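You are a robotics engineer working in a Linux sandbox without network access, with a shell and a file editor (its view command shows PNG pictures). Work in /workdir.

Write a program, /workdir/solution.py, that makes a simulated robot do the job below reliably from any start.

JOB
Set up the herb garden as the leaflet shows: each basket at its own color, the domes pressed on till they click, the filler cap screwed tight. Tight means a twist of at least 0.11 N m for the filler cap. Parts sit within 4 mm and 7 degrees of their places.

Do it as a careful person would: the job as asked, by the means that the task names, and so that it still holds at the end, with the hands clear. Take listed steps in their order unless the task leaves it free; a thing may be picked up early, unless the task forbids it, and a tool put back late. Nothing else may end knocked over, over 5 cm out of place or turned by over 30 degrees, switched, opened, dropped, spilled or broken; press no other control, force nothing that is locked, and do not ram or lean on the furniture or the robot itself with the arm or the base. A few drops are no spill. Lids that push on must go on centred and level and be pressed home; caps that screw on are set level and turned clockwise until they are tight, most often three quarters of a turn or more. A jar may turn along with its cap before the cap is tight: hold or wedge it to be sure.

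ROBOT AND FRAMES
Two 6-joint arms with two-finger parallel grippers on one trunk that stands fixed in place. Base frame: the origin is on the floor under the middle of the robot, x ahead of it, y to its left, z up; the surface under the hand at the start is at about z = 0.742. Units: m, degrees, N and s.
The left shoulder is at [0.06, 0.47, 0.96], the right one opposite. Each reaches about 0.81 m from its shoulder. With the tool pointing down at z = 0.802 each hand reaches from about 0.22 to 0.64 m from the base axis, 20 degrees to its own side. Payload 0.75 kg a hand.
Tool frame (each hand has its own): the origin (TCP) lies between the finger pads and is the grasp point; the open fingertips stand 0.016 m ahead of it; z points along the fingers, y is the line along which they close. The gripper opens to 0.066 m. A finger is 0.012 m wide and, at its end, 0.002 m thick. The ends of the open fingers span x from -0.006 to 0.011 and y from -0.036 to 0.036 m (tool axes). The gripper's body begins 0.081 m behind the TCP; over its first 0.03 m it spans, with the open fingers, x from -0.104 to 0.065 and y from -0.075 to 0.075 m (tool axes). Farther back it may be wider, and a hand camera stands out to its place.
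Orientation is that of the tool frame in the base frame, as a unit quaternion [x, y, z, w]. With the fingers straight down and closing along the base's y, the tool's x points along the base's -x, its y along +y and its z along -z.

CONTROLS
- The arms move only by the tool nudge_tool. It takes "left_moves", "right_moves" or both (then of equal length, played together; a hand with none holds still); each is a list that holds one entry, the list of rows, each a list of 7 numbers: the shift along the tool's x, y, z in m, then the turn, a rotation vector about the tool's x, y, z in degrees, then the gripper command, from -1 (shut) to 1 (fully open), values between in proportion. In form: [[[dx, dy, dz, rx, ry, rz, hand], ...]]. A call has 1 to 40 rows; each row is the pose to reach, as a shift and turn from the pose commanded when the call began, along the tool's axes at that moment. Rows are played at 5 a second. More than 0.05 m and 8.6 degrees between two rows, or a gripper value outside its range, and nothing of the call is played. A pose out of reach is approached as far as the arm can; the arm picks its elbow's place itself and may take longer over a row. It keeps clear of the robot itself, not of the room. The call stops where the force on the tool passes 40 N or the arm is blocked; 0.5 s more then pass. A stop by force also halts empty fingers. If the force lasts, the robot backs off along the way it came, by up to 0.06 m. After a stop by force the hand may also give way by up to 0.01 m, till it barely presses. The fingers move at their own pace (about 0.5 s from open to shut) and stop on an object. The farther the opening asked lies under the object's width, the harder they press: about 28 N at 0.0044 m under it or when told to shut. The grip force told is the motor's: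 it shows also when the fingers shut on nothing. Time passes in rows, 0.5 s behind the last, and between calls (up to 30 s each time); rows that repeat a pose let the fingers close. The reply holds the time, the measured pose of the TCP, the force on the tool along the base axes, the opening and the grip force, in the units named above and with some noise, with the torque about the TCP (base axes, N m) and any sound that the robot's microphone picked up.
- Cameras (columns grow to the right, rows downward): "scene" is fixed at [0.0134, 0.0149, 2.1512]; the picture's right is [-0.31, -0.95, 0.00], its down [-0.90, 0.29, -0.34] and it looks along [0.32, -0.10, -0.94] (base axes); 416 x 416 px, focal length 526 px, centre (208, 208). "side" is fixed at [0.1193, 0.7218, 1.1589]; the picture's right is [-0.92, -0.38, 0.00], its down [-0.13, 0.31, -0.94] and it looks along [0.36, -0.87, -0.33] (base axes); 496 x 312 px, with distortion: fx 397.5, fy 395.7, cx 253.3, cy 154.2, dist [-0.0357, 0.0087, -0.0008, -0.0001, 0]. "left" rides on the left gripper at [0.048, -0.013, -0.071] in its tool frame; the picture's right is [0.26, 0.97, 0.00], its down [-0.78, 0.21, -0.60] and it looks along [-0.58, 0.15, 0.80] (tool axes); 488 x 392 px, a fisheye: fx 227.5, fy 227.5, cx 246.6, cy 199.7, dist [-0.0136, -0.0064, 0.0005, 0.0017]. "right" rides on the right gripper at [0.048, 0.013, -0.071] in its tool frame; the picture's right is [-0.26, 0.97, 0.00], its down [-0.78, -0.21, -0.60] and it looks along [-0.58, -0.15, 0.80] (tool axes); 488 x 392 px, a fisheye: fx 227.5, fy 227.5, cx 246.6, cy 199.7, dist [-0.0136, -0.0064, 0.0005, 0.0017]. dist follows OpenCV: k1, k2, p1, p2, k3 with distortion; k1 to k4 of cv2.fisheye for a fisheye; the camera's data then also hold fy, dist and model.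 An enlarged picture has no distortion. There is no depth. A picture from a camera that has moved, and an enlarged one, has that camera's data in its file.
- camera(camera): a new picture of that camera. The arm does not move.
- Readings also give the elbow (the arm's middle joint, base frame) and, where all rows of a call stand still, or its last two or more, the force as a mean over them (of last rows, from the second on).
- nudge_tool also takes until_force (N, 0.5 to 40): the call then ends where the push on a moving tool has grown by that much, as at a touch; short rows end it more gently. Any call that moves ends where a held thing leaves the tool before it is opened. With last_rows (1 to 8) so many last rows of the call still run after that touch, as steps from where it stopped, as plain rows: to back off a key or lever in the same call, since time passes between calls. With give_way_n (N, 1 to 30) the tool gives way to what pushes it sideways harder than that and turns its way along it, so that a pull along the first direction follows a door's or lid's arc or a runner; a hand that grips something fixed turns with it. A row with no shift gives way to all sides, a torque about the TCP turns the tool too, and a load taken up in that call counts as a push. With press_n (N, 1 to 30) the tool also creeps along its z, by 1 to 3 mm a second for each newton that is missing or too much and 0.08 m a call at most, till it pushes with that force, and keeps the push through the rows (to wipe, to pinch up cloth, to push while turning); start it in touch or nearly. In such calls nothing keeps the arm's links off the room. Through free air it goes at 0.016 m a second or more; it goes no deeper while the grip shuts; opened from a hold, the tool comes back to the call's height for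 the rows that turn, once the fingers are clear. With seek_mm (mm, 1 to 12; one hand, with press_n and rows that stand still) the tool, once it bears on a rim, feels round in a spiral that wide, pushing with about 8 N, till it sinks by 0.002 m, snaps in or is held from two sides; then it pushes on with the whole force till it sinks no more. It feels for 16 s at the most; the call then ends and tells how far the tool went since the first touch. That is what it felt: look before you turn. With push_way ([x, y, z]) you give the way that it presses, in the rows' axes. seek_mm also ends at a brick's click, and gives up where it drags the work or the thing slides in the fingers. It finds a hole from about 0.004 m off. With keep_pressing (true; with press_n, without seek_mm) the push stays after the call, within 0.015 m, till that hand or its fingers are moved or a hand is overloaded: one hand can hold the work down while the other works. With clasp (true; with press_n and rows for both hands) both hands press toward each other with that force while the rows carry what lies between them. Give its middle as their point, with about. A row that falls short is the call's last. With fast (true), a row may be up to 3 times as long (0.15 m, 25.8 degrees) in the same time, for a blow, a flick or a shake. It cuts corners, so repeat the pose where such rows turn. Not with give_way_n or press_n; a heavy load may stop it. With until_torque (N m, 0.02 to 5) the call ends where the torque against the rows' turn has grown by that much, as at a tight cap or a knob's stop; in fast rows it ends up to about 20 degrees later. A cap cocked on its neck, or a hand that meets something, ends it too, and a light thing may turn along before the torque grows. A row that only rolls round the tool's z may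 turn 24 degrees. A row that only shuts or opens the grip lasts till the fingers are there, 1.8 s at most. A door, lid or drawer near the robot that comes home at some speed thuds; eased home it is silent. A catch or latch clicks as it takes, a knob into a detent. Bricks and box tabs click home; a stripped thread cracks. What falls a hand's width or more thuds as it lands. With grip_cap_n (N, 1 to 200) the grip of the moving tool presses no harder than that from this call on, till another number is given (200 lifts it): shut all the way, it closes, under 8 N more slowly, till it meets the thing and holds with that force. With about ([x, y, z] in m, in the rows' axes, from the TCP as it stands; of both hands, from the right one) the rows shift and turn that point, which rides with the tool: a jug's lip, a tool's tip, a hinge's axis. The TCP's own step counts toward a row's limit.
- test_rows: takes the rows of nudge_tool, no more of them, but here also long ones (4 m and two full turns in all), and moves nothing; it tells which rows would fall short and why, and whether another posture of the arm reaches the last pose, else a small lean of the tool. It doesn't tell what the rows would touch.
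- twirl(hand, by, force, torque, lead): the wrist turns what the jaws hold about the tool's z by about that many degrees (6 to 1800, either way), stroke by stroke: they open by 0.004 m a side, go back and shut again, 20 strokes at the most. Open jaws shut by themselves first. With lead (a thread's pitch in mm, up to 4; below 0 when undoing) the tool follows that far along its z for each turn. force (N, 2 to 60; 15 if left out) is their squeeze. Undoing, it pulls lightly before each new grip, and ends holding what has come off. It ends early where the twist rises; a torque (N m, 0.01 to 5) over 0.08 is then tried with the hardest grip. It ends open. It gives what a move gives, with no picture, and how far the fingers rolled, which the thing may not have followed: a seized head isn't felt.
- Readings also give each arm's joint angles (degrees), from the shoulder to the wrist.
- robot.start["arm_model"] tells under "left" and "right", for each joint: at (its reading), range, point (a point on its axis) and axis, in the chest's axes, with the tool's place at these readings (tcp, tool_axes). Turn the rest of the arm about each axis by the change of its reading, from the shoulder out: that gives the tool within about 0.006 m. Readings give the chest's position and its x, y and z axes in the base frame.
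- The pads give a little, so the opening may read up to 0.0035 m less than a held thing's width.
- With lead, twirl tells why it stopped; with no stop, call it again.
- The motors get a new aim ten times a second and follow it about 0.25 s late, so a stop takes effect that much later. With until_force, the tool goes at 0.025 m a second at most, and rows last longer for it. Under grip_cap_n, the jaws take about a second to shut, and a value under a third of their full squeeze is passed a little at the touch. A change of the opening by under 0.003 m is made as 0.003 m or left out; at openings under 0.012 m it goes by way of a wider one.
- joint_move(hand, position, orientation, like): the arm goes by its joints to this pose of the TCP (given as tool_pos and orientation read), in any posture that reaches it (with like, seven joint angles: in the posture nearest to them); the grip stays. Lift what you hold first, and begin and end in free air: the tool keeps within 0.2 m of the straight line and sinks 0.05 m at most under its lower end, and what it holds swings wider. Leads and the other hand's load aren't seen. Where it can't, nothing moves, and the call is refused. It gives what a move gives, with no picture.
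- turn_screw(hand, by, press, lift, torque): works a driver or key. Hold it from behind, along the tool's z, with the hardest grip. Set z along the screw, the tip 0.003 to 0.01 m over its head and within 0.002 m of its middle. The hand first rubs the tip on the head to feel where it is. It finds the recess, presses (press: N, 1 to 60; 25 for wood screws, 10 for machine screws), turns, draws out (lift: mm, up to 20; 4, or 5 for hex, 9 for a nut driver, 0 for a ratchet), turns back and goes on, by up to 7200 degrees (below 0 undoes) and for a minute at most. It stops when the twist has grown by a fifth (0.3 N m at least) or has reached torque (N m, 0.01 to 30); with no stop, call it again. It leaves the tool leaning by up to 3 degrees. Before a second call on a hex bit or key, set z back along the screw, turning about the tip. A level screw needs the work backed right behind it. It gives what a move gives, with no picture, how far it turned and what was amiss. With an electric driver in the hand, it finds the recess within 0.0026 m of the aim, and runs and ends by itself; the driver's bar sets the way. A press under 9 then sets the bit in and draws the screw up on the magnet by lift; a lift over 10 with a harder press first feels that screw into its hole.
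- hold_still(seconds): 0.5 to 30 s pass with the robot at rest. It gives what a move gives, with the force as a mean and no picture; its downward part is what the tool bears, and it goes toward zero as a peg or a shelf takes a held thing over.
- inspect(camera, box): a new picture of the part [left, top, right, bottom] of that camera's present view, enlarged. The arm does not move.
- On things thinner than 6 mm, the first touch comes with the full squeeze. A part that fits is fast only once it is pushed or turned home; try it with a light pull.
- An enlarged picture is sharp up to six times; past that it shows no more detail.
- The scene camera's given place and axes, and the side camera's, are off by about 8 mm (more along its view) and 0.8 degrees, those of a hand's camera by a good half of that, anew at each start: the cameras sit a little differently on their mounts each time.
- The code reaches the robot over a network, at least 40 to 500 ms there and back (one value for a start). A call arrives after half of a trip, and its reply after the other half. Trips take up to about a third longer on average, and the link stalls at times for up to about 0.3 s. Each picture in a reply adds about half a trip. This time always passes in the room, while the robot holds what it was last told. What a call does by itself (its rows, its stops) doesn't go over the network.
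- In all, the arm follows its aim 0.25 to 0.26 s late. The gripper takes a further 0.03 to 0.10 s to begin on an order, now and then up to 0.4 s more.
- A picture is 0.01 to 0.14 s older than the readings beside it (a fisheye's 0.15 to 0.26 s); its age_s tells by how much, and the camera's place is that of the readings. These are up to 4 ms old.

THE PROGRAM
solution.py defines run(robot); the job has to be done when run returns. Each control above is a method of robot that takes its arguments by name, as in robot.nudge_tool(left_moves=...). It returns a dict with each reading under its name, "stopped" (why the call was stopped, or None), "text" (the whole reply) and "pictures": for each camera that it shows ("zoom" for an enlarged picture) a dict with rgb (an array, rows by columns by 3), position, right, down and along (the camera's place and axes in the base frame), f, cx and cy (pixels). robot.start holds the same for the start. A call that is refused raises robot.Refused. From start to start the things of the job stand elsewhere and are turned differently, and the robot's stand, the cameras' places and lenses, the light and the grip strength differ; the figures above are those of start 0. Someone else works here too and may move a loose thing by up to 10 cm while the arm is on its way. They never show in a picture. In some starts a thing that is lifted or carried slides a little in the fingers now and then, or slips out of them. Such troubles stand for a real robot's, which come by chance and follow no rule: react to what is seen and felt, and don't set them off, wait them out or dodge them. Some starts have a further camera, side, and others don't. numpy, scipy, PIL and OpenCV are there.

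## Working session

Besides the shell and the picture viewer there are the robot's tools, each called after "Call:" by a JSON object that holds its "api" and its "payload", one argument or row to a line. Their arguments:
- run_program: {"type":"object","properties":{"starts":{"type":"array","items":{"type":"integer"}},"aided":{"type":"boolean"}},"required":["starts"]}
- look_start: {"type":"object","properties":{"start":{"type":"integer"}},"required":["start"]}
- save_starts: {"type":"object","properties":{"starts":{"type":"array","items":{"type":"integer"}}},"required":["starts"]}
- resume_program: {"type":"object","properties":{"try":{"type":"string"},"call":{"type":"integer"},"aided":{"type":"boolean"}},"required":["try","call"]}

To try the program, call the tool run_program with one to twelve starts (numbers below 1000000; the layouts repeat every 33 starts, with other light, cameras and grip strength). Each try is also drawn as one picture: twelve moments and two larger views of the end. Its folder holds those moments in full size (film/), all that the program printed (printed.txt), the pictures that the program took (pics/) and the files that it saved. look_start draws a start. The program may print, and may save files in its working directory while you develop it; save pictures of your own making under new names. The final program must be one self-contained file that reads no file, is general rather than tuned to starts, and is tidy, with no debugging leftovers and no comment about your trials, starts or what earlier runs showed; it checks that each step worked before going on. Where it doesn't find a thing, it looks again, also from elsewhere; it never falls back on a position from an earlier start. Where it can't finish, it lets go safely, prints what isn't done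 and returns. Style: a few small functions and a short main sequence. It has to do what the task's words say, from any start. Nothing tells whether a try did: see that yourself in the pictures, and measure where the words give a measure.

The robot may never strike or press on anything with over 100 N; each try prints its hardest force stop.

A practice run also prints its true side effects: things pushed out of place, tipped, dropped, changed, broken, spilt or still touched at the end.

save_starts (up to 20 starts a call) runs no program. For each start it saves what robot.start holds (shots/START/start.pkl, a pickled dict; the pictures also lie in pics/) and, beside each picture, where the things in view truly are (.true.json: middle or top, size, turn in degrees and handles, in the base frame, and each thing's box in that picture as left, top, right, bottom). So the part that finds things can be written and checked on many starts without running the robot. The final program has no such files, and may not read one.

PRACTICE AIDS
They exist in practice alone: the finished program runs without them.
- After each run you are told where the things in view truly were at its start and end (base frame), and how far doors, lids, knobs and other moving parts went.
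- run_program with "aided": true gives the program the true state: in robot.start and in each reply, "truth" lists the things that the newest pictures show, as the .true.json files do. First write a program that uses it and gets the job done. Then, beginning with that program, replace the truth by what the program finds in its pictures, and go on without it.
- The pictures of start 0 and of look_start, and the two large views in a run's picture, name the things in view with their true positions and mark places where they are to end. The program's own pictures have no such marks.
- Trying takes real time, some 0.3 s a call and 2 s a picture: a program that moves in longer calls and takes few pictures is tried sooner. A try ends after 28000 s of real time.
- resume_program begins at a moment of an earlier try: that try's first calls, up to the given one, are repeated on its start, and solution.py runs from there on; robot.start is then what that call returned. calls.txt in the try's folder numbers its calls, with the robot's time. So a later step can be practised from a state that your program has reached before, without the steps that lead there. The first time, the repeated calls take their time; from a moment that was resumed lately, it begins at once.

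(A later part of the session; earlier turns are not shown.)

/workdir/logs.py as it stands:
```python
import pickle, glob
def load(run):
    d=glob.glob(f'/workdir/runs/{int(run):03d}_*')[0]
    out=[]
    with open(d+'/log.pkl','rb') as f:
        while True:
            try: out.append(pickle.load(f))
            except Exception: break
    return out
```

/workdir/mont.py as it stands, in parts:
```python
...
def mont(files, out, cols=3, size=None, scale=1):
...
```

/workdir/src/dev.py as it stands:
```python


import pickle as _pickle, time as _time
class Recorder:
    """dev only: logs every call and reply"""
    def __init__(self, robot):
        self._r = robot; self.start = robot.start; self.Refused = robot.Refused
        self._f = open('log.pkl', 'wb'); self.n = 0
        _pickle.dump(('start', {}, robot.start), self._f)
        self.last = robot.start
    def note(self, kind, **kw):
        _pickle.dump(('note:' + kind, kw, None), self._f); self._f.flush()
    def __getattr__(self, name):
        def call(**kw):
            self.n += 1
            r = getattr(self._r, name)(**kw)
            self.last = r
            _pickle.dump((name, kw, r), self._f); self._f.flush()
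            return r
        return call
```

```bash
cd /workdir && cat > src/a_kin.py <<'E'
import numpy as np
import cv2
from scipy import ndimage
from scipy.optimize import least_squares
from scipy.spatial.transform import Rotation

MM, DEG = 0.001, np.pi / 180
X, Y, Z = np.eye(3)


# ---------------------------------------------------------------- poses

def rot(vector):
    return cv2.Rodrigues(np.asarray(vector, float))[0]


def rotvec(matrix):
    return Rotation.from_matrix(matrix[:3, :3]).as_rotvec()


def pose(place=(0, 0, 0), turn=(0, 0, 0)):
    """4 x 4 pose from a place and a rotation vector or matrix."""
    T = np.eye(4)
    T[:3, :3] = turn if np.ndim(turn) == 2 else rot(turn)
    T[:3, 3] = place
    return T


def inv(T):
    return pose(-T[:3, :3].T @ T[:3, 3], T[:3, :3].T)


def apply(T, points):
    return np.asarray(points, float) @ T[:3, :3].T + T[:3, 3]


def unit(v):
    v = np.asarray(v, float)
    return v / np.maximum(np.linalg.norm(v, axis=-1, keepdims=True), 1e-12)


def wrap(angle):
    return (angle + np.pi) % (2 * np.pi) - np.pi
E
cat > an1.py <<'E'
import sys; sys.path.insert(0,'src')
from a_kin import *
import logs
np.set_printoptions(precision=2,suppress=True,linewidth=200,floatmode='fixed',sign=' ')
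SH=np.array([0.06,-0.47,0.96])
AX=[Z,Y,Y,X,Y,X]
OFF=[(0,0,0),(0,0,0),(0.06,0,0.3),(0.2,0,0),(0.1,0,0),(0,0,0)]
def chain(q,L=0.2):
    T=pose(SH); Fs=[]
    q=np.array(q)-[0,0,np.pi/2,0,0,0]
    for a,o,x in zip(AX,OFF,q):
        T=T@pose(o,a*x); Fs.append((T[:3,3],T[:3,:3]@a))
    T=T@pose((L,0,0),Y*np.pi/2)
    J=np.array([np.r_[np.cross(a,T[:3,3]-p),a] for p,a in Fs]).T
    return T,J,Fs
def ik(T,q):
    q=q.copy()
    for _ in range(6):
        A,J,_=chain(q); q+=np.linalg.solve(J,np.r_[T[:3,3]-A[:3,3],rotvec(T@inv(A))])
    return q
if __name__=='__main__':
  L=logs.load(5)
  m=L[0][2]['arm_model']['right']; P=np.array(m['point']); print(np.linalg.norm(np.diff(np.vstack([P,m['tcp']]),axis=0),axis=1)*1000)
  E=[];TA=[];D=[]
  for n,kw,r in L[2:]:
    q=np.radians(r['right_joint angles'])[[0,1,3,4,5,6]]
    T,J,Fs=chain(q)
    M=pose(r['right_tool_pos'],Rotation.from_quat(r['right_orientation']).as_matrix())
    if n=='joint_move': C=pose(kw['position'],Rotation.from_quat(kw['orientation']).as_matrix())
    if n=='nudge_tool':
        row=kw['right_moves'][0][-1]; C=C@pose(row[:3],np.radians(row[3:6]))
    qc=ik(C,q); tau=J.T@np.r_[r['right_wrist_force'],r['right_torque']]
    E.append(qc-q);TA.append(tau); D.append(np.r_[(M-T)[:3,3]*1000,rotvec(M@inv(T))/DEG,(r['right_elbow']-Fs[2][0])*1000])
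    if len(E)<30 or 73<len(E)<100: print(n[:4],(qc-q)/DEG,tau,q/DEG)
  E=np.array(E);TA=np.array(TA);D=np.array(D)
  for k in range(3):
    s=slice(73*k,73*k+73); print(D[s].mean(0),D[s].std(0))
    for j in range(6):
        a=np.polyfit(E[s,j],TA[s,j],1); print(j,a,np.std(np.polyval(a,E[s,j])-TA[s,j]).round(3),np.percentile(E[s,j]/DEG,[5,95]),np.percentile(TA[s,j],[5,95]))
E
python3 an1.py
```

```text
[  48.00    0.00  305.87  199.99  100.03  104.82   94.91]
join [-0.10 -0.45  0.10  0.10 -0.25 -0.40] [-0.10 -1.53 -1.27  0.07 -0.10  0.05] [34.80 27.80 81.80 -0.10 71.00  0.40]
hold [-0.10 -0.45  0.00  0.10 -0.15 -0.00] [-0.01 -1.06 -1.18 -0.08 -0.25 -0.05] [34.80 27.80 81.90 -0.10 70.90  0.00]
hold [-0.10 -0.45  0.00  0.10 -0.15 -0.00] [-0.10 -0.94 -0.92 -0.07 -0.12  0.01] [34.80 27.80 81.90 -0.10 70.90  0.00]
hold [-0.10 -0.45  0.00  0.10 -0.15 -0.00] [ 0.09 -1.17 -1.14 -0.01 -0.17 -0.02] [34.80 27.80 81.90 -0.10 70.90  0.00]
nudg [-0.10 -0.64  0.11  0.10 -0.08 -0.00] [-0.04 -1.25 -1.17 -0.05 -0.18 -0.03] [34.80 27.80 82.10 -0.10 70.70  0.00]
nudg [-0.10 -0.83  0.13  0.10 -0.10 -0.00] [ 0.54 -1.25 -1.57  0.14 -0.48 -0.01] [34.80 27.80 82.40 -0.10 70.60  0.00]
nudg [-0.10 -1.01  0.14  0.10 -0.13 -0.00] [-0.20 -0.83 -1.98 -0.10 -0.96  0.03] [34.80 27.80 82.70 -0.10 70.50  0.00]
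nudg [-0.10 -1.20  0.05  0.10 -0.15 -0.00] [-0.20 -0.92 -2.13 -0.17 -1.00  0.00] [34.80 27.80 83.10 -0.10 70.40  0.00]
nudg [-0.10 -1.57  0.16  0.10 -0.19 -0.00] [ 0.02 -0.82 -2.34 -0.02 -1.20  0.03] [34.80 27.80 83.60 -0.10 70.20  0.00]
nudg [-0.10 -1.94  0.17  0.10 -0.14 -0.00] [-0.06 -0.11 -2.41 -0.10 -1.58 -0.01] [34.80 27.80 84.20 -0.10 69.90  0.00]
nudg [-0.10 -1.75 -0.13  0.10 -0.02 -0.00] [-0.02 -0.23 -2.63 -0.05 -1.68  0.00] [34.80 27.80 84.20 -0.10 69.90  0.00]
nudg [-0.10 -1.57 -0.44  0.10  0.11 -0.00] [ 0.02  0.57 -0.36 -0.02 -0.51  0.03] [34.80 27.80 84.20 -0.10 69.90  0.00]
nudg [-0.10 -1.38 -0.74  0.10  0.23  0.10] [-0.03  0.90  0.86 -0.11  0.21 -0.01] [34.80 27.80 84.20 -0.10 69.90 -0.10]
nudg [-0.10 -1.20 -1.05  0.10  0.35  0.10] [ 0.18  1.55  1.93 -0.01  0.64 -0.05] [34.80 27.80 84.20 -0.10 69.90 -0.10]
nudg [-0.10 -0.83 -0.87  0.10  0.30  0.10] [-0.14  0.95  2.07 -0.05  0.97  0.04] [34.80 27.80 83.40 -0.10 70.20 -0.10]
nudg [-0.10 -0.45 -1.00  0.10  0.35  0.10] [-0.03  1.06  2.78 -0.07  1.46 -0.01] [34.80 27.80 82.90 -0.10 70.40 -0.10]
nudg [-0.10 -0.28 -1.03  0.10  0.41  0.10] [ 0.26  0.28  2.38  0.04  1.53 -0.05] [34.80 28.00 82.30 -0.10 70.60 -0.10]
nudg [-0.10 -0.30 -1.07  0.10  0.36  0.10] [ 0.15  0.84  2.95  0.00  1.69 -0.02] [34.80 28.40 81.70 -0.10 70.90 -0.10]
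nudg [-0.10 -1.05  0.00  0.10 -0.05  0.10] [-0.38 -0.92 -1.87 -0.22 -0.86 -0.01] [34.80 28.40 81.90 -0.10 70.80 -0.10]
nudg [ 0.02 -1.05 -0.30  0.10  0.05  0.22] [ 0.26 -0.21 -1.45  0.04 -0.86 -0.01] [34.80 28.40 82.20 -0.10 70.70 -0.10]
nudg [ 0.14 -1.05 -0.30  0.10  0.05  0.24] [-0.51 -0.05 -0.93 -0.25 -0.65 -0.01] [34.80 28.40 82.20 -0.10 70.70  0.00]
nudg [ 0.16 -1.05 -0.30  0.10  0.05  0.26] [ 0.37  0.01 -0.41  0.05 -0.33 -0.07] [34.90 28.40 82.20 -0.10 70.70  0.10]
nudg [ 0.18 -1.05 -0.30  0.10  0.05  0.38] [ 0.20  0.25 -0.38 -0.01 -0.32 -0.05] [35.00 28.40 82.20 -0.10 70.70  0.10]
nudg [ 0.12 -1.04 -0.31  0.10  0.06  0.32] [-0.38  0.40 -0.20 -0.21 -0.34  0.01] [35.30 28.40 82.20 -0.10 70.70  0.40]
nudg [ 0.06 -1.04 -0.32  0.10  0.06  0.27] [ 0.18  0.06 -0.46  0.02 -0.37  0.00] [35.60 28.40 82.20 -0.10 70.70  0.70]
nudg [-0.06 -1.04 -0.32  0.10  0.06  0.15] [-0.02 -0.35 -1.05 -0.07 -0.63 -0.03] [35.60 28.40 82.20 -0.10 70.70  0.70]
nudg [-0.18 -1.04 -0.31  0.10  0.06  0.02] [-0.13 -0.19 -0.72 -0.09 -0.44 -0.02] [35.60 28.40 82.20 -0.10 70.70  0.70]
nudg [-0.30 -1.05 -0.31  0.10  0.05 -0.10] [ 0.14  0.08 -0.72  0.01 -0.58 -0.01] [35.60 28.40 82.20 -0.10 70.70  0.70]
nudg [-0.22 -1.05 -0.30  0.10  0.05 -0.02] [ 0.01 -0.18 -0.76 -0.03 -0.39  0.00] [35.40 28.40 82.20 -0.10 70.70  0.50]
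join [-0.11 -0.57 -0.76 -0.10 -0.77  0.10] [ 0.10  0.84  2.95 -0.04  2.07 -0.05] [47.00 40.10 64.60  0.10 42.40 -0.10]
hold [-0.11 -0.57 -0.66 -0.10 -0.67  0.10] [-0.19  0.11  2.38 -0.06  1.90 -0.00] [47.00 40.10 64.50  0.10 42.30 -0.10]
hold [-0.11 -0.57 -0.66 -0.10 -0.67  0.10] [ 1.04  0.58  2.63  0.16  1.94 -0.06] [47.00 40.10 64.50  0.10 42.30 -0.10]
hold [-0.11 -0.57 -0.66 -0.10 -0.67  0.10] [ 0.37  0.66  2.66  0.01  1.94 -0.04] [47.00 40.10 64.50  0.10 42.30 -0.10]
nudg [-0.11 -0.72 -0.27 -0.10 -0.71  0.10] [-0.29 -0.04  0.87 -0.09  0.78 -0.03] [47.00 40.10 64.50  0.10 42.10 -0.10]
nudg [-0.11 -0.88  0.12 -0.10 -0.75  0.10] [-0.05 -1.38 -0.87 -0.07 -0.11 -0.04] [47.00 40.10 64.50  0.10 41.90 -0.10]
nudg [-0.11 -1.03  0.31 -0.10 -0.68  0.10] [ 0.52 -1.21 -1.50  0.08 -0.65 -0.03] [47.00 40.10 64.70  0.10 41.60 -0.10]
nudg [-0.11 -1.18  0.40 -0.10 -0.72  0.10] [ 0.17 -1.31 -2.13 -0.03 -1.10 -0.03] [47.00 40.10 65.00  0.10 41.40 -0.10]
nudg [-0.11 -1.48  0.47 -0.10 -0.79  0.10] [-0.27 -0.70 -1.88 -0.11 -1.06 -0.02] [47.00 40.10 65.70  0.10 41.00 -0.10]
nudg [-0.11 -1.77  0.42 -0.10 -0.75  0.10] [ 0.32 -0.25 -2.11  0.03 -1.35 -0.01] [47.00 40.10 66.50  0.10 40.50 -0.10]
nudg [-0.11 -1.63  0.05 -0.10 -0.52  0.10] [-0.19 -0.06 -1.39 -0.10 -0.91 -0.04] [47.00 40.10 66.50  0.10 40.50 -0.10]
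nudg [-0.11 -1.48 -0.33 -0.10 -0.29  0.10] [-0.39  1.17  1.28 -0.13  0.56 -0.03] [47.00 40.10 66.50  0.10 40.50 -0.10]
nudg [-0.11 -1.33 -0.72 -0.10 -0.15  0.10] [ 0.28  1.35  1.76  0.04  0.79 -0.01] [47.00 40.10 66.50  0.10 40.60 -0.10]
nudg [-0.11 -1.18 -0.60 -0.10 -0.22  0.10] [ 0.30  1.68  2.55 -0.02  1.27 -0.07] [47.00 40.10 66.00  0.10 40.90 -0.10]
nudg [-0.11 -0.88 -0.88 -0.10 -0.15  0.10] [-0.19  1.29  2.78 -0.09  1.56 -0.03] [47.00 40.10 65.50  0.10 41.30 -0.10]
nudg [-0.11 -0.57 -0.66 -0.10 -0.17  0.10] [-0.33  0.91  2.95 -0.09  1.83 -0.01] [47.00 40.10 64.50  0.10 41.80 -0.10]
nudg [-0.11 -0.65 -0.56 -0.10 -0.18  0.10] [ 1.29  1.36  3.29  0.24  1.97 -0.03] [47.00 40.50 63.60  0.10 42.30 -0.10]
nudg [-0.11 -0.73 -0.48 -0.10 -0.30  0.10] [ 0.11  0.29  2.64 -0.03  1.83 -0.04] [47.00 40.90 62.70  0.10 42.90 -0.10]
nudg [-0.11 -1.37  0.34 -0.10 -0.67  0.10] [-0.14 -0.98 -1.83 -0.10 -0.99 -0.04] [47.00 40.90 63.50  0.10 42.30 -0.10]
nudg [-0.00 -1.37  0.24 -0.19 -0.57  0.26] [ 0.20 -0.92 -1.40  0.04 -0.71 -0.01] [47.00 40.90 63.60  0.10 42.20 -0.10]
nudg [ 0.10 -1.37  0.23 -0.29 -0.57  0.32] [ 0.37 -0.84 -1.14  0.13 -0.55  0.04] [ 47.00  40.90  63.60   0.10  42.20   0.00]
nudg [ 0.21 -1.37  0.13 -0.28 -0.57  0.28] [-0.22 -0.81 -1.88  0.05 -1.06  0.06] [ 47.00  40.90  63.70   0.00  42.20   0.20]
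nudg [ 0.22 -1.36  0.13 -0.27 -0.56  0.33] [ 0.14 -0.26 -0.46  0.11 -0.26  0.08] [47.10 40.90 63.70 -0.10 42.20  0.30]
nudg [ 0.24 -1.36  0.12 -0.36 -0.56  0.35] [ 0.05 -0.66 -1.70  0.08 -1.01  0.05] [47.30 40.90 63.70 -0.20 42.20  0.60]
nudg [ 0.15 -1.35  0.11 -0.35 -0.55  0.27] [-0.56 -0.52 -1.55 -0.06 -0.94  0.02] [47.60 40.90 63.70 -0.40 42.20  1.00]
nudg [ 0.05 -1.26  0.02 -0.25 -0.45  0.11] [-0.03 -1.10 -2.19  0.03 -1.21  0.05] [47.60 40.80 63.80 -0.40 42.10  1.00]
[-0.14 -0.31  0.43  0.02 -0.03 -0.07 -0.22 -0.15  0.05] [ 0.24  0.21  0.22  0.04  0.05  0.05  0.28  0.22  0.37]
0 [-13.43  -0.02] 0.233 [-0.22  0.13] [-0.38  0.34]
1 [-28.39  -0.42] 0.802 [-1.72 -0.37] [-1.25  1.45]
2 [-211.90   -1.49] 0.833 [-1.04  0.17] [-2.37  2.64]
3 [-5.77 -0.03] 0.099 [-0.11  0.10] [-0.20  0.14]
4 [106.83  -0.16] 0.684 [-0.26  0.39] [-1.56  1.49]
5 [-3.38 -0.00] 0.024 [-0.20  0.38] [-0.05  0.04]
[-0.26 -0.36  0.59  0.05 -0.01 -0.03 -0.28 -0.31  0.42] [ 0.30  0.33  0.39  0.05  0.06  0.06  0.34  0.37  0.25]
0 [-61.85   0.06] 0.368 [-0.15  0.19] [-0.51  0.75]
1 [-6.52  0.11] 0.9 [-2.19 -0.57] [-1.14  1.80]
2 [-207.06   -0.76] 1.011 [-0.87  0.44] [-2.65  2.85]
3 [-2.88 -0.00] 0.08 [-0.30  0.24] [-0.12  0.14]
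4 [ 35.28   0.21] 1.184 [-0.75  0.17] [-1.82  1.94]
5 [ 2.83 -0.01] 0.039 [-0.32  0.31] [-0.07  0.06]
[-0.23 -0.09  0.22  0.02 -0.06 -0.04 -0.37 -0.15 -0.16] [ 0.24  0.19  0.18  0.05  0.07  0.05  0.28  0.28  0.20]
0 [-18.68   0.05] 0.141 [-0.08  0.41] [-0.27  0.24]
1 [ 15.15   0.30] 0.384 [-1.13 -0.18] [-0.54  0.79]
2 [-191.86   -1.25] 0.537 [-0.82  0.19] [-2.11  1.97]
3 [13.49 -0.02] 0.109 [-0.10  0.18] [-0.24  0.15]
4 [-12.62  -0.33] 0.714 [-0.33  0.35] [-1.40  0.82]
5 [-3.58 -0.01] 0.029 [-0.28  0.54] [-0.06  0.04]
```

```bash
cd /workdir && cat > exp2.py <<'E'

AX=[Z,Y,Y,X,Y,X]
OFF=[(0,0,0),(0,0,0),(0.06,0,0.3),(0.2,0,0),(0.1,0,0),(0,0,0)]
class A0:
    def __init__(s,robot,name):
        s.r=robot; s.name=name; s.side=1 if name=='left' else -1; s.sh=np.array([0.06,0.47*s.side,0.96]); s.C=None; s.g=1
    def fk(s,q):
        T=pose(s.sh); q=np.array(q)-[0,0,np.pi/2,0,0,0]
        for a,o,x in zip(AX,OFF,q): T=T@pose(o,a*x)
        return T@pose((0.1997,0,0),Y*np.pi/2)
    def ik(s,T):
        w=T[:3,3]-0.1997*T[:3,2]-s.sh; q0=np.arctan2(w[1],w[0]); r=np.hypot(w[0],w[1]); d=np.linalg.norm(w); a=np.hypot(.06,.3); b=.3
        if d>0.597: return None
        al=np.arccos((a*a+d*d-b*b)/(2*a*d)); be=np.arccos((a*a+b*b-d*d)/(2*a*b)); k=np.arctan2(.06,.3)
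        q1=np.pi/2-np.arctan2(w[2],r)-al-k; q2=np.pi-be+k
        R=(rot(Z*q0)@rot(Y*(q1+q2-np.pi/2))).T@T[:3,:3]@rot(-Y*np.pi/2)
        return np.array([q0,q1,q2,np.arctan2(R[1,0],-R[2,0]),np.arccos(R[0,0]),np.arctan2(R[0,1],R[0,2])])
    def jm(s,T):
        r=s.r.joint_move(hand=s.name,position=T[:3,3].tolist(),orientation=Rotation.from_matrix(T[:3,:3]).as_quat().tolist()); s.C=T; return r
    def go(s,T,g=None):
        if g is not None: s.g=g
        a,b=s.ik(s.C),s.ik(T); D=inv(s.C)@T
        n=int(max(np.linalg.norm(D[:3,3])/0.025,np.abs(a-b).sum()/(8*DEG)))+1
        Ts=[s.fk(a+(b-a)*k/n) for k in range(1,n+1)]; Ts.append(T)
        for i in range(0,len(Ts),40):
            rows=[np.r_[(inv(s.C)@U)[:3,3],rotvec(inv(s.C)@U)/DEG,s.g].tolist() for U in Ts[i:i+40]]
            r=s.r.nudge_tool(**{s.name+'_moves':[rows]}); s.C=Ts[i:i+40][-1]
            if r['stopped']: print('STOP',r['stopped'])
        return r
def tool(P,az,tilt,roll=0): return pose(P,rot(Z*az*DEG)@rot(Y*(180-tilt)*DEG)@rot(Z*roll*DEG))
def zoom(robot,cam,P,size):
    p=robot.start['pictures'][cam]; d=np.asarray(P,float)-p['position']
    x,y,z=d@p['right'],d@p['down'],d@p['along']; u,v=p['cx']+p['f']*x/z,p['cy']+p['f']*y/z
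    H,W=p['rgb'].shape[:2]; w=max(size*p['f']/z/2,W/12); h=w*H/W
    if not(0<u<W and 0<v<H): return
    u=np.clip(u,w,W-w); v=np.clip(v,h,H-h)
    try: return robot.inspect(camera=cam,box=[int(u-w),int(v-h),int(u+w),int(v+h)])
    except robot.Refused as e: print(e)
def run(robot):
    robot=Recorder(robot); tr={t['name']:t for t in robot.start['truth']}
    rng=np.random.default_rng(int(robot.start['left_tool_pos'][0]*1e4))
    L,R=A0(robot,'left'),A0(robot,'right')
    park={L:tool((0.2,0.72,1.1),60,0),R:tool((0.2,-0.72,1.1),-60,0)}
    for a in (L,R):
        a.jm(tool(np.array(robot.start[a.name+'_tool_pos'])+[0,0,0.02],0,0)); a.go(park[a])
    robot.camera(camera='scene')
    for n,t in tr.items():
        if 'basket' in n and 'yellow' not in n and 'orange' not in n: continue
        for cam in ('scene','side'):
            robot.note('part',name=n,cam=cam); zoom(robot,cam,t['centre'],max(t['size'])*1.15)
    tk=np.array(tr['herb garden tank']['centre']); dk=np.array(tr['herb garden deck']['centre'])
    for cam in ('scene','side'):
        robot.note('part',name='dome',cam=cam); zoom(robot,cam,dk+[0.14,0,0],0.2)
        robot.note('part',name='socket',cam=cam); zoom(robot,cam,tk+[0.02,0.04,0],0.15)
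        robot.note('part',name='leaflet',cam=cam); zoom(robot,cam,tk+[0.3,0.0,0.12],0.55)
    for a in (L,R):
        k=0
        while k<22:
            c=dk if a is L and k<7 else tk
            az=np.degrees(np.arctan2(*(c-a.sh)[1::-1]))+rng.uniform(-50,50); tilt=rng.uniform(0,50); roll=rng.uniform(-10,10)
            if k%4==3: az+=rng.uniform(-100,100); tilt=rng.uniform(0,10)
            P=c+[rng.uniform(-0.16,0.0),rng.uniform(-0.12,0.12),0]; P[2]=tk[2]+rng.uniform(0.10,0.2)
            T=tool(P,az,tilt,roll); q=a.ik(T)
            if q is None or q[4]<20*DEG or q[4]>115*DEG or abs(q[5])>165*DEG or abs(q[3])>100*DEG or (P-0.1*T[:3,2])[0]<0.24: continue
            d=unit(apply(inv(T),c)-[0.048,0,-0.071])
            if d@unit([-0.42,0,0.9])<np.cos(25*DEG): continue
            a.go(T); robot.note('view',arm=a.name,C=T); robot.camera(camera=a.name); k+=1
        T=tool((0.42,0.25*a.side,0.95),-30*a.side,0); a.go(T)
        for g in (1,0.5,0,-0.3,-0.65,-1):
            a.go(T,g); robot.hold_still(seconds=0.5); robot.note('finger',arm=a.name); robot.camera(camera=a.name)
        for T in (tool((0.42,0.15*a.side,0.98),-40*a.side,0),tool((0.42,0.15*a.side,0.98),50*a.side,0),tool((0.45,0.1*a.side,1.05),-40*a.side,70),tool((0.45,0.1*a.side,1.05),-40*a.side,70,90)):
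            a.go(T,1)
            for cam in ('scene','side'):
                robot.note('gripper',arm=a.name,cam=cam); zoom(robot,cam,T[:3,3]-0.08*T[:3,2],0.3 if cam=='scene' else 0.45)
        a.go(tool((0.4,0.25*a.side,1.08),-30*a.side,0)); a.go(park[a])
E
cat src/a_kin.py exp2.py src/dev.py > solution.py
```

```text
(no output)
```

Call:
{"api": "run_program", "payload": {
  "starts": [0,5,8,2],
  "aided": true
}}

```text
start 0: the program ran to its end; ended at 370 s after 188 calls; force stops 0; side effects: none; picture: runs/006_start0/film.png
truly, at the start (base frame, m): herb garden tank middle [0.5, -0.164, 0.775], turned -95.0 degrees; garden pump middle [0.311, -0.258, 0.765], turned -159.0 degrees; herb garden deck middle [0.38, 0.162, 0.758], turned -94.0 degrees; green pod basket middle [0.219, -0.346, 0.767], turned -82.0 degrees; peat sponge middle [0.336, -0.202, 0.77], turned -164.0 degrees; yellow pod basket middle [0.257, -0.078, 0.767], turned -111.0 degrees; peat sponge middle [0.32, -0.147, 0.77], turned -79.0 degrees; blue pod basket middle [0.312, -0.342, 0.767], turned 9.0 degrees; peat sponge middle [0.389, -0.341, 0.77], turned 112.0 degrees; purple pod basket middle [0.237, -0.226, 0.767], turned -102.0 degrees; peat sponge middle [0.281, -0.576, 0.77], turned 72.0 degrees; orange pod basket middle [0.264, -0.156, 0.767], turned -14.0 degrees; peat sponge middle [0.612, -0.411, 0.77], turned 19.0 degrees; lamp post middle [0.306, -0.472, 0.75], turned -102.0 degrees; grow lamp middle [0.494, -0.518, 0.758], turned 79.0 degrees; filler cap middle [0.371, -0.416, 0.751], turned 23.0 degrees
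truly, at the end (base frame, m): herb garden tank middle [0.5, -0.164, 0.775], turned -95.0 degrees; garden pump middle [0.311, -0.258, 0.765], turned -159.0 degrees; herb garden deck middle [0.38, 0.162, 0.758], turned -94.0 degrees; green pod basket middle [0.219, -0.346, 0.767], turned -82.0 degrees; peat sponge middle [0.336, -0.202, 0.77], turned -164.0 degrees; yellow pod basket middle [0.257, -0.078, 0.767], turned -111.0 degrees; peat sponge middle [0.32, -0.147, 0.77], turned -79.0 degrees; blue pod basket middle [0.312, -0.342, 0.767], turned 9.0 degrees; peat sponge middle [0.389, -0.341, 0.77], turned 112.0 degrees; purple pod basket middle [0.237, -0.226, 0.767], turned -102.0 degrees; peat sponge middle [0.281, -0.576, 0.77], turned 72.0 degrees; orange pod basket middle [0.264, -0.156, 0.767], turned -14.0 degrees; peat sponge middle [0.612, -0.411, 0.77], turned 19.0 degrees; lamp post middle [0.306, -0.472, 0.75], turned -102.0 degrees; grow lamp middle [0.494, -0.518, 0.758], turned 79.0 degrees; filler cap middle [0.371, -0.416, 0.751], turned 23.0 degrees

start 5: the program ran to its end; ended at 366 s after 188 calls; force stops 0; side effects: none; picture: runs/006_start5/film.png
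truly, at the start (base frame, m): herb garden tank middle [0.482, -0.025, 0.781], turned -92.0 degrees; garden pump middle [0.42, -0.248, 0.771], turned -100.0 degrees; herb garden deck middle [0.34, 0.243, 0.764], turned -96.0 degrees; green pod basket middle [0.282, -0.233, 0.773], turned 122.0 degrees; peat sponge middle [0.591, 0.085, 0.776], turned 74.0 degrees; yellow pod basket middle [0.303, 0.036, 0.773], turned -58.0 degrees; peat sponge middle [0.367, -0.088, 0.776], turned -117.0 degrees; blue pod basket middle [0.304, -0.349, 0.773], turned -86.0 degrees; peat sponge middle [0.365, -0.211, 0.776], turned -175.0 degrees; purple pod basket middle [0.35, -0.145, 0.773], turned -3.0 degrees; peat sponge middle [0.279, -0.163, 0.776], turned 167.0 degrees; orange pod basket middle [0.284, -0.055, 0.773], turned 21.0 degrees; peat sponge middle [0.507, -0.24, 0.776], turned 107.0 degrees; lamp post middle [0.305, -0.417, 0.756], turned -85.0 degrees; grow lamp middle [0.654, -0.35, 0.764], turned -128.0 degrees; filler cap middle [0.46, -0.312, 0.757], turned -150.0 degrees
truly, at the end (base frame, m): herb garden tank middle [0.456, -0.041, 0.781], turned -92.0 degrees; garden pump middle [0.42, -0.248, 0.771], turned -100.0 degrees; herb garden deck middle [0.34, 0.243, 0.764], turned -96.0 degrees; green pod basket middle [0.282, -0.233, 0.773], turned 122.0 degrees; peat sponge middle [0.591, 0.085, 0.776], turned 74.0 degrees; yellow pod basket middle [0.303, 0.036, 0.773], turned -58.0 degrees; peat sponge middle [0.367, -0.088, 0.776], turned -117.0 degrees; blue pod basket middle [0.304, -0.349, 0.773], turned -86.0 degrees; peat sponge middle [0.365, -0.211, 0.776], turned -175.0 degrees; purple pod basket middle [0.35, -0.145, 0.773], turned -3.0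 degrees; peat sponge middle [0.279, -0.163, 0.776], turned 167.0 degrees; orange pod basket middle [0.284, -0.055, 0.773], turned 21.0 degrees; peat sponge middle [0.507, -0.24, 0.776], turned 107.0 degrees; lamp post middle [0.305, -0.417, 0.756], turned -85.0 degrees; grow lamp middle [0.654, -0.35, 0.764], turned -128.0 degrees; filler cap middle [0.46, -0.312, 0.757], turned -150.0 degrees

start 8: the program ran to its end; ended at 340 s after 190 calls; force stops 0; side effects: none; picture: runs/006_start8/film.png
truly, at the start (base frame, m): herb garden tank middle [0.545, 0.011, 0.77], turned 76.0 degrees; garden pump middle [0.303, -0.404, 0.76], turned 30.0 degrees; herb garden deck middle [0.382, 0.367, 0.752], turned -88.0 degrees; green pod basket middle [0.38, -0.074, 0.762], turned 165.0 degrees; peat sponge middle [0.707, 0.249, 0.765], turned -79.0 degrees; yellow pod basket middle [0.311, 0.071, 0.762], turned -83.0 degrees; peat sponge middle [0.411, -0.133, 0.765], turned 44.0 degrees; blue pod basket middle [0.354, -0.208, 0.762], turned -141.0 degrees; peat sponge middle [0.385, 0.073, 0.765], turned 147.0 degrees; purple pod basket middle [0.306, -0.105, 0.762], turned 24.0 degrees; peat sponge middle [0.372, 0.135, 0.765], turned -100.0 degrees; orange pod basket middle [0.284, -0.015, 0.762], turned -89.0 degrees; peat sponge middle [0.465, -0.383, 0.765], turned -174.0 degrees; lamp post middle [0.344, -0.343, 0.745], turned -97.0 degrees; grow lamp middle [0.581, -0.306, 0.752], turned -97.0 degrees; filler cap middle [0.485, -0.22, 0.745], turned -178.0 degrees
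truly, at the end (base frame, m): herb garden tank middle [0.545, 0.011, 0.77], turned 76.0 degrees; garden pump middle [0.303, -0.404, 0.76], turned 30.0 degrees; herb garden deck middle [0.382, 0.367, 0.752], turned -88.0 degrees; green pod basket middle [0.38, -0.074, 0.762], turned 165.0 degrees; peat sponge middle [0.707, 0.249, 0.765], turned -79.0 degrees; yellow pod basket middle [0.311, 0.071, 0.762], turned -83.0 degrees; peat sponge middle [0.411, -0.133, 0.765], turned 44.0 degrees; blue pod basket middle [0.354, -0.208, 0.762], turned -141.0 degrees; peat sponge middle [0.385, 0.073, 0.765], turned 147.0 degrees; purple pod basket middle [0.306, -0.105, 0.762], turned 24.0 degrees; peat sponge middle [0.372, 0.135, 0.765], turned -100.0 degrees; orange pod basket middle [0.284, -0.015, 0.762], turned -89.0 degrees; peat sponge middle [0.465, -0.383, 0.765], turned -174.0 degrees; lamp post middle [0.344, -0.343, 0.745], turned -97.0 degrees; grow lamp middle [0.581, -0.306, 0.752], turned -97.0 degrees; filler cap middle [0.485, -0.22, 0.745], turned -178.0 degrees

start 2: the program ran to its end; ended at 389 s after 189 calls; force stops 0; side effects: none; picture: runs/006_start2/film.png
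truly, at the start (base frame, m): herb garden tank middle [0.463, -0.036, 0.767], turned -81.0 degrees; garden pump middle [0.581, -0.116, 0.757], turned -170.0 degrees; herb garden deck middle [0.237, 0.206, 0.75], turned -79.0 degrees; green pod basket middle [0.305, -0.27, 0.759], turned -107.0 degrees; peat sponge middle [0.612, -0.2, 0.762], turned 62.0 degrees; yellow pod basket middle [0.276, 0.001, 0.759], turned 143.0 degrees; peat sponge middle [0.386, -0.164, 0.762], turned 28.0 degrees; blue pod basket middle [0.295, -0.352, 0.759], turned -169.0 degrees; peat sponge middle [0.569, -0.017, 0.762], turned -36.0 degrees; purple pod basket middle [0.326, -0.183, 0.759], turned -112.0 degrees; peat sponge middle [0.552, -0.207, 0.762], turned 4.0 degrees; orange pod basket middle [0.326, -0.115, 0.759], turned -86.0 degrees; peat sponge middle [0.267, -0.219, 0.762], turned 16.0 degrees; lamp post middle [0.397, -0.435, 0.742], turned -61.0 degrees; grow lamp middle [0.667, -0.324, 0.75], turned 5.0 degrees; filler cap middle [0.428, -0.34, 0.743], turned 113.0 degrees
truly, at the end (base frame, m): herb garden tank middle [0.463, -0.036, 0.767], turned -81.0 degrees; garden pump middle [0.581, -0.116, 0.757], turned -170.0 degrees; herb garden deck middle [0.237, 0.206, 0.75], turned -79.0 degrees; green pod basket middle [0.305, -0.27, 0.759], turned -107.0 degrees; peat sponge middle [0.612, -0.2, 0.762], turned 62.0 degrees; yellow pod basket middle [0.276, 0.001, 0.759], turned 143.0 degrees; peat sponge middle [0.386, -0.164, 0.762], turned 28.0 degrees; blue pod basket middle [0.295, -0.352, 0.759], turned -169.0 degrees; peat sponge middle [0.569, -0.017, 0.762], turned -36.0 degrees; purple pod basket middle [0.326, -0.183, 0.759], turned -112.0 degrees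; peat sponge middle [0.552, -0.207, 0.762], turned 4.0 degrees; orange pod basket middle [0.326, -0.115, 0.759], turned -86.0 degrees; peat sponge middle [0.267, -0.219, 0.762], turned 16.0 degrees; lamp post middle [0.397, -0.435, 0.742], turned -61.0 degrees; grow lamp middle [0.667, -0.324, 0.75], turned 5.0 degrees; filler cap middle [0.428, -0.34, 0.743], turned 113.0 degrees
```

```bash
cd /workdir; ls -la --time-style=full-iso runs/00[6-9]*/log.pkl runs/00[6-9]*/solution.py; df -h /workdir
```

```text
-rw-r--r-- 1 agent agent 55204502 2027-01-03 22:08:26.765859791 +0000 runs/006_start0/log.pkl
-rw-r--r-- 1 agent agent     6396 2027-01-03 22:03:47.335622067 +0000 runs/006_start0/solution.py
-rw-r--r-- 1 agent agent 55205928 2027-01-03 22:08:34.474541864 +0000 runs/006_start2/log.pkl
-rw-r--r-- 1 agent agent     6396 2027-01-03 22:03:47.437845770 +0000 runs/006_start2/solution.py
-rw-r--r-- 1 agent agent 55204727 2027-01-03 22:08:27.802897802 +0000 runs/006_start5/log.pkl
-rw-r--r-- 1 agent agent     6396 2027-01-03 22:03:47.114810169 +0000 runs/006_start5/solution.py
-rw-r--r-- 1 agent agent 55208713 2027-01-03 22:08:04.304489285 +0000 runs/006_start8/log.pkl
-rw-r--r-- 1 agent agent     6396 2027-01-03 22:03:44.811357431 +0000 runs/006_start8/solution.py
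Filesystem      Size  Used Avail Use% Mounted on
/dev/vda        252G  1.8G   80G   3% /
```

```bash
cd /workdir && cat > logs.py <<'E'
import pickle, glob
def load(run,start='*'):
    d=glob.glob(f'/workdir/runs/{int(run):03d}_*start{start}')[0]
    out=[]
    with open(d+'/log.pkl','rb') as f:
        while True:
            try: out.append(pickle.load(f))
            except Exception: break
    return out
def pics(L):
    """(note, kw, picture, last readings, truth)"""
    out=[]; note=(None,{}); last=L[0][2]
    for n,kw,r in L[1:]:
        if n.startswith('note:'): note=(n[5:],kw); continue
        if 'left_tool_pos' in r: last=r
        for p in r.get('pictures',{}).values(): out.append((note[0],note[1],p,last,r.get('truth')))
    return out
E
python3 - <<'E'
import logs, mont
L=logs.load(6,5); P=logs.pics(L); prev=None
for i,(n,kw,p,r,t) in enumerate(P):
    c=[x['centre'] for x in t if 'tank' in x['name']]
    if c and c!=prev: print(i,n,kw.get('arm'),c,r['t'],r['left_tool_pos'],r['right_tool_pos'],P[i-1][3]['left_tool_pos']); prev=c
mont.mont([p['rgb'][:,:,::-1].copy() for n,kw,p,r,t in P if n=='gripper'],'v/a.png',4)
mont.mont([p['rgb'][:,:,::-1].copy() for n,kw,p,r,t in P if n=='view'][::4]+[p['rgb'][:,:,::-1].copy() for n,kw,p,r,t in P if n=='finger'][6:11],'v/b.png',4)
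E
```

```text
0 None None [[0.482, -0.025, 0.781]] 15.1 [0.201, 0.7212, 1.0944] [0.2021, -0.7216, 1.0944] [0.2016, 0.7209, 1.0944]
33 view left [[0.456, -0.041, 0.781]] 65.6 [0.3751, -0.0215, 0.8757] [0.2021, -0.7215, 1.0944] [0.4375, 0.0618, 0.9403]
```

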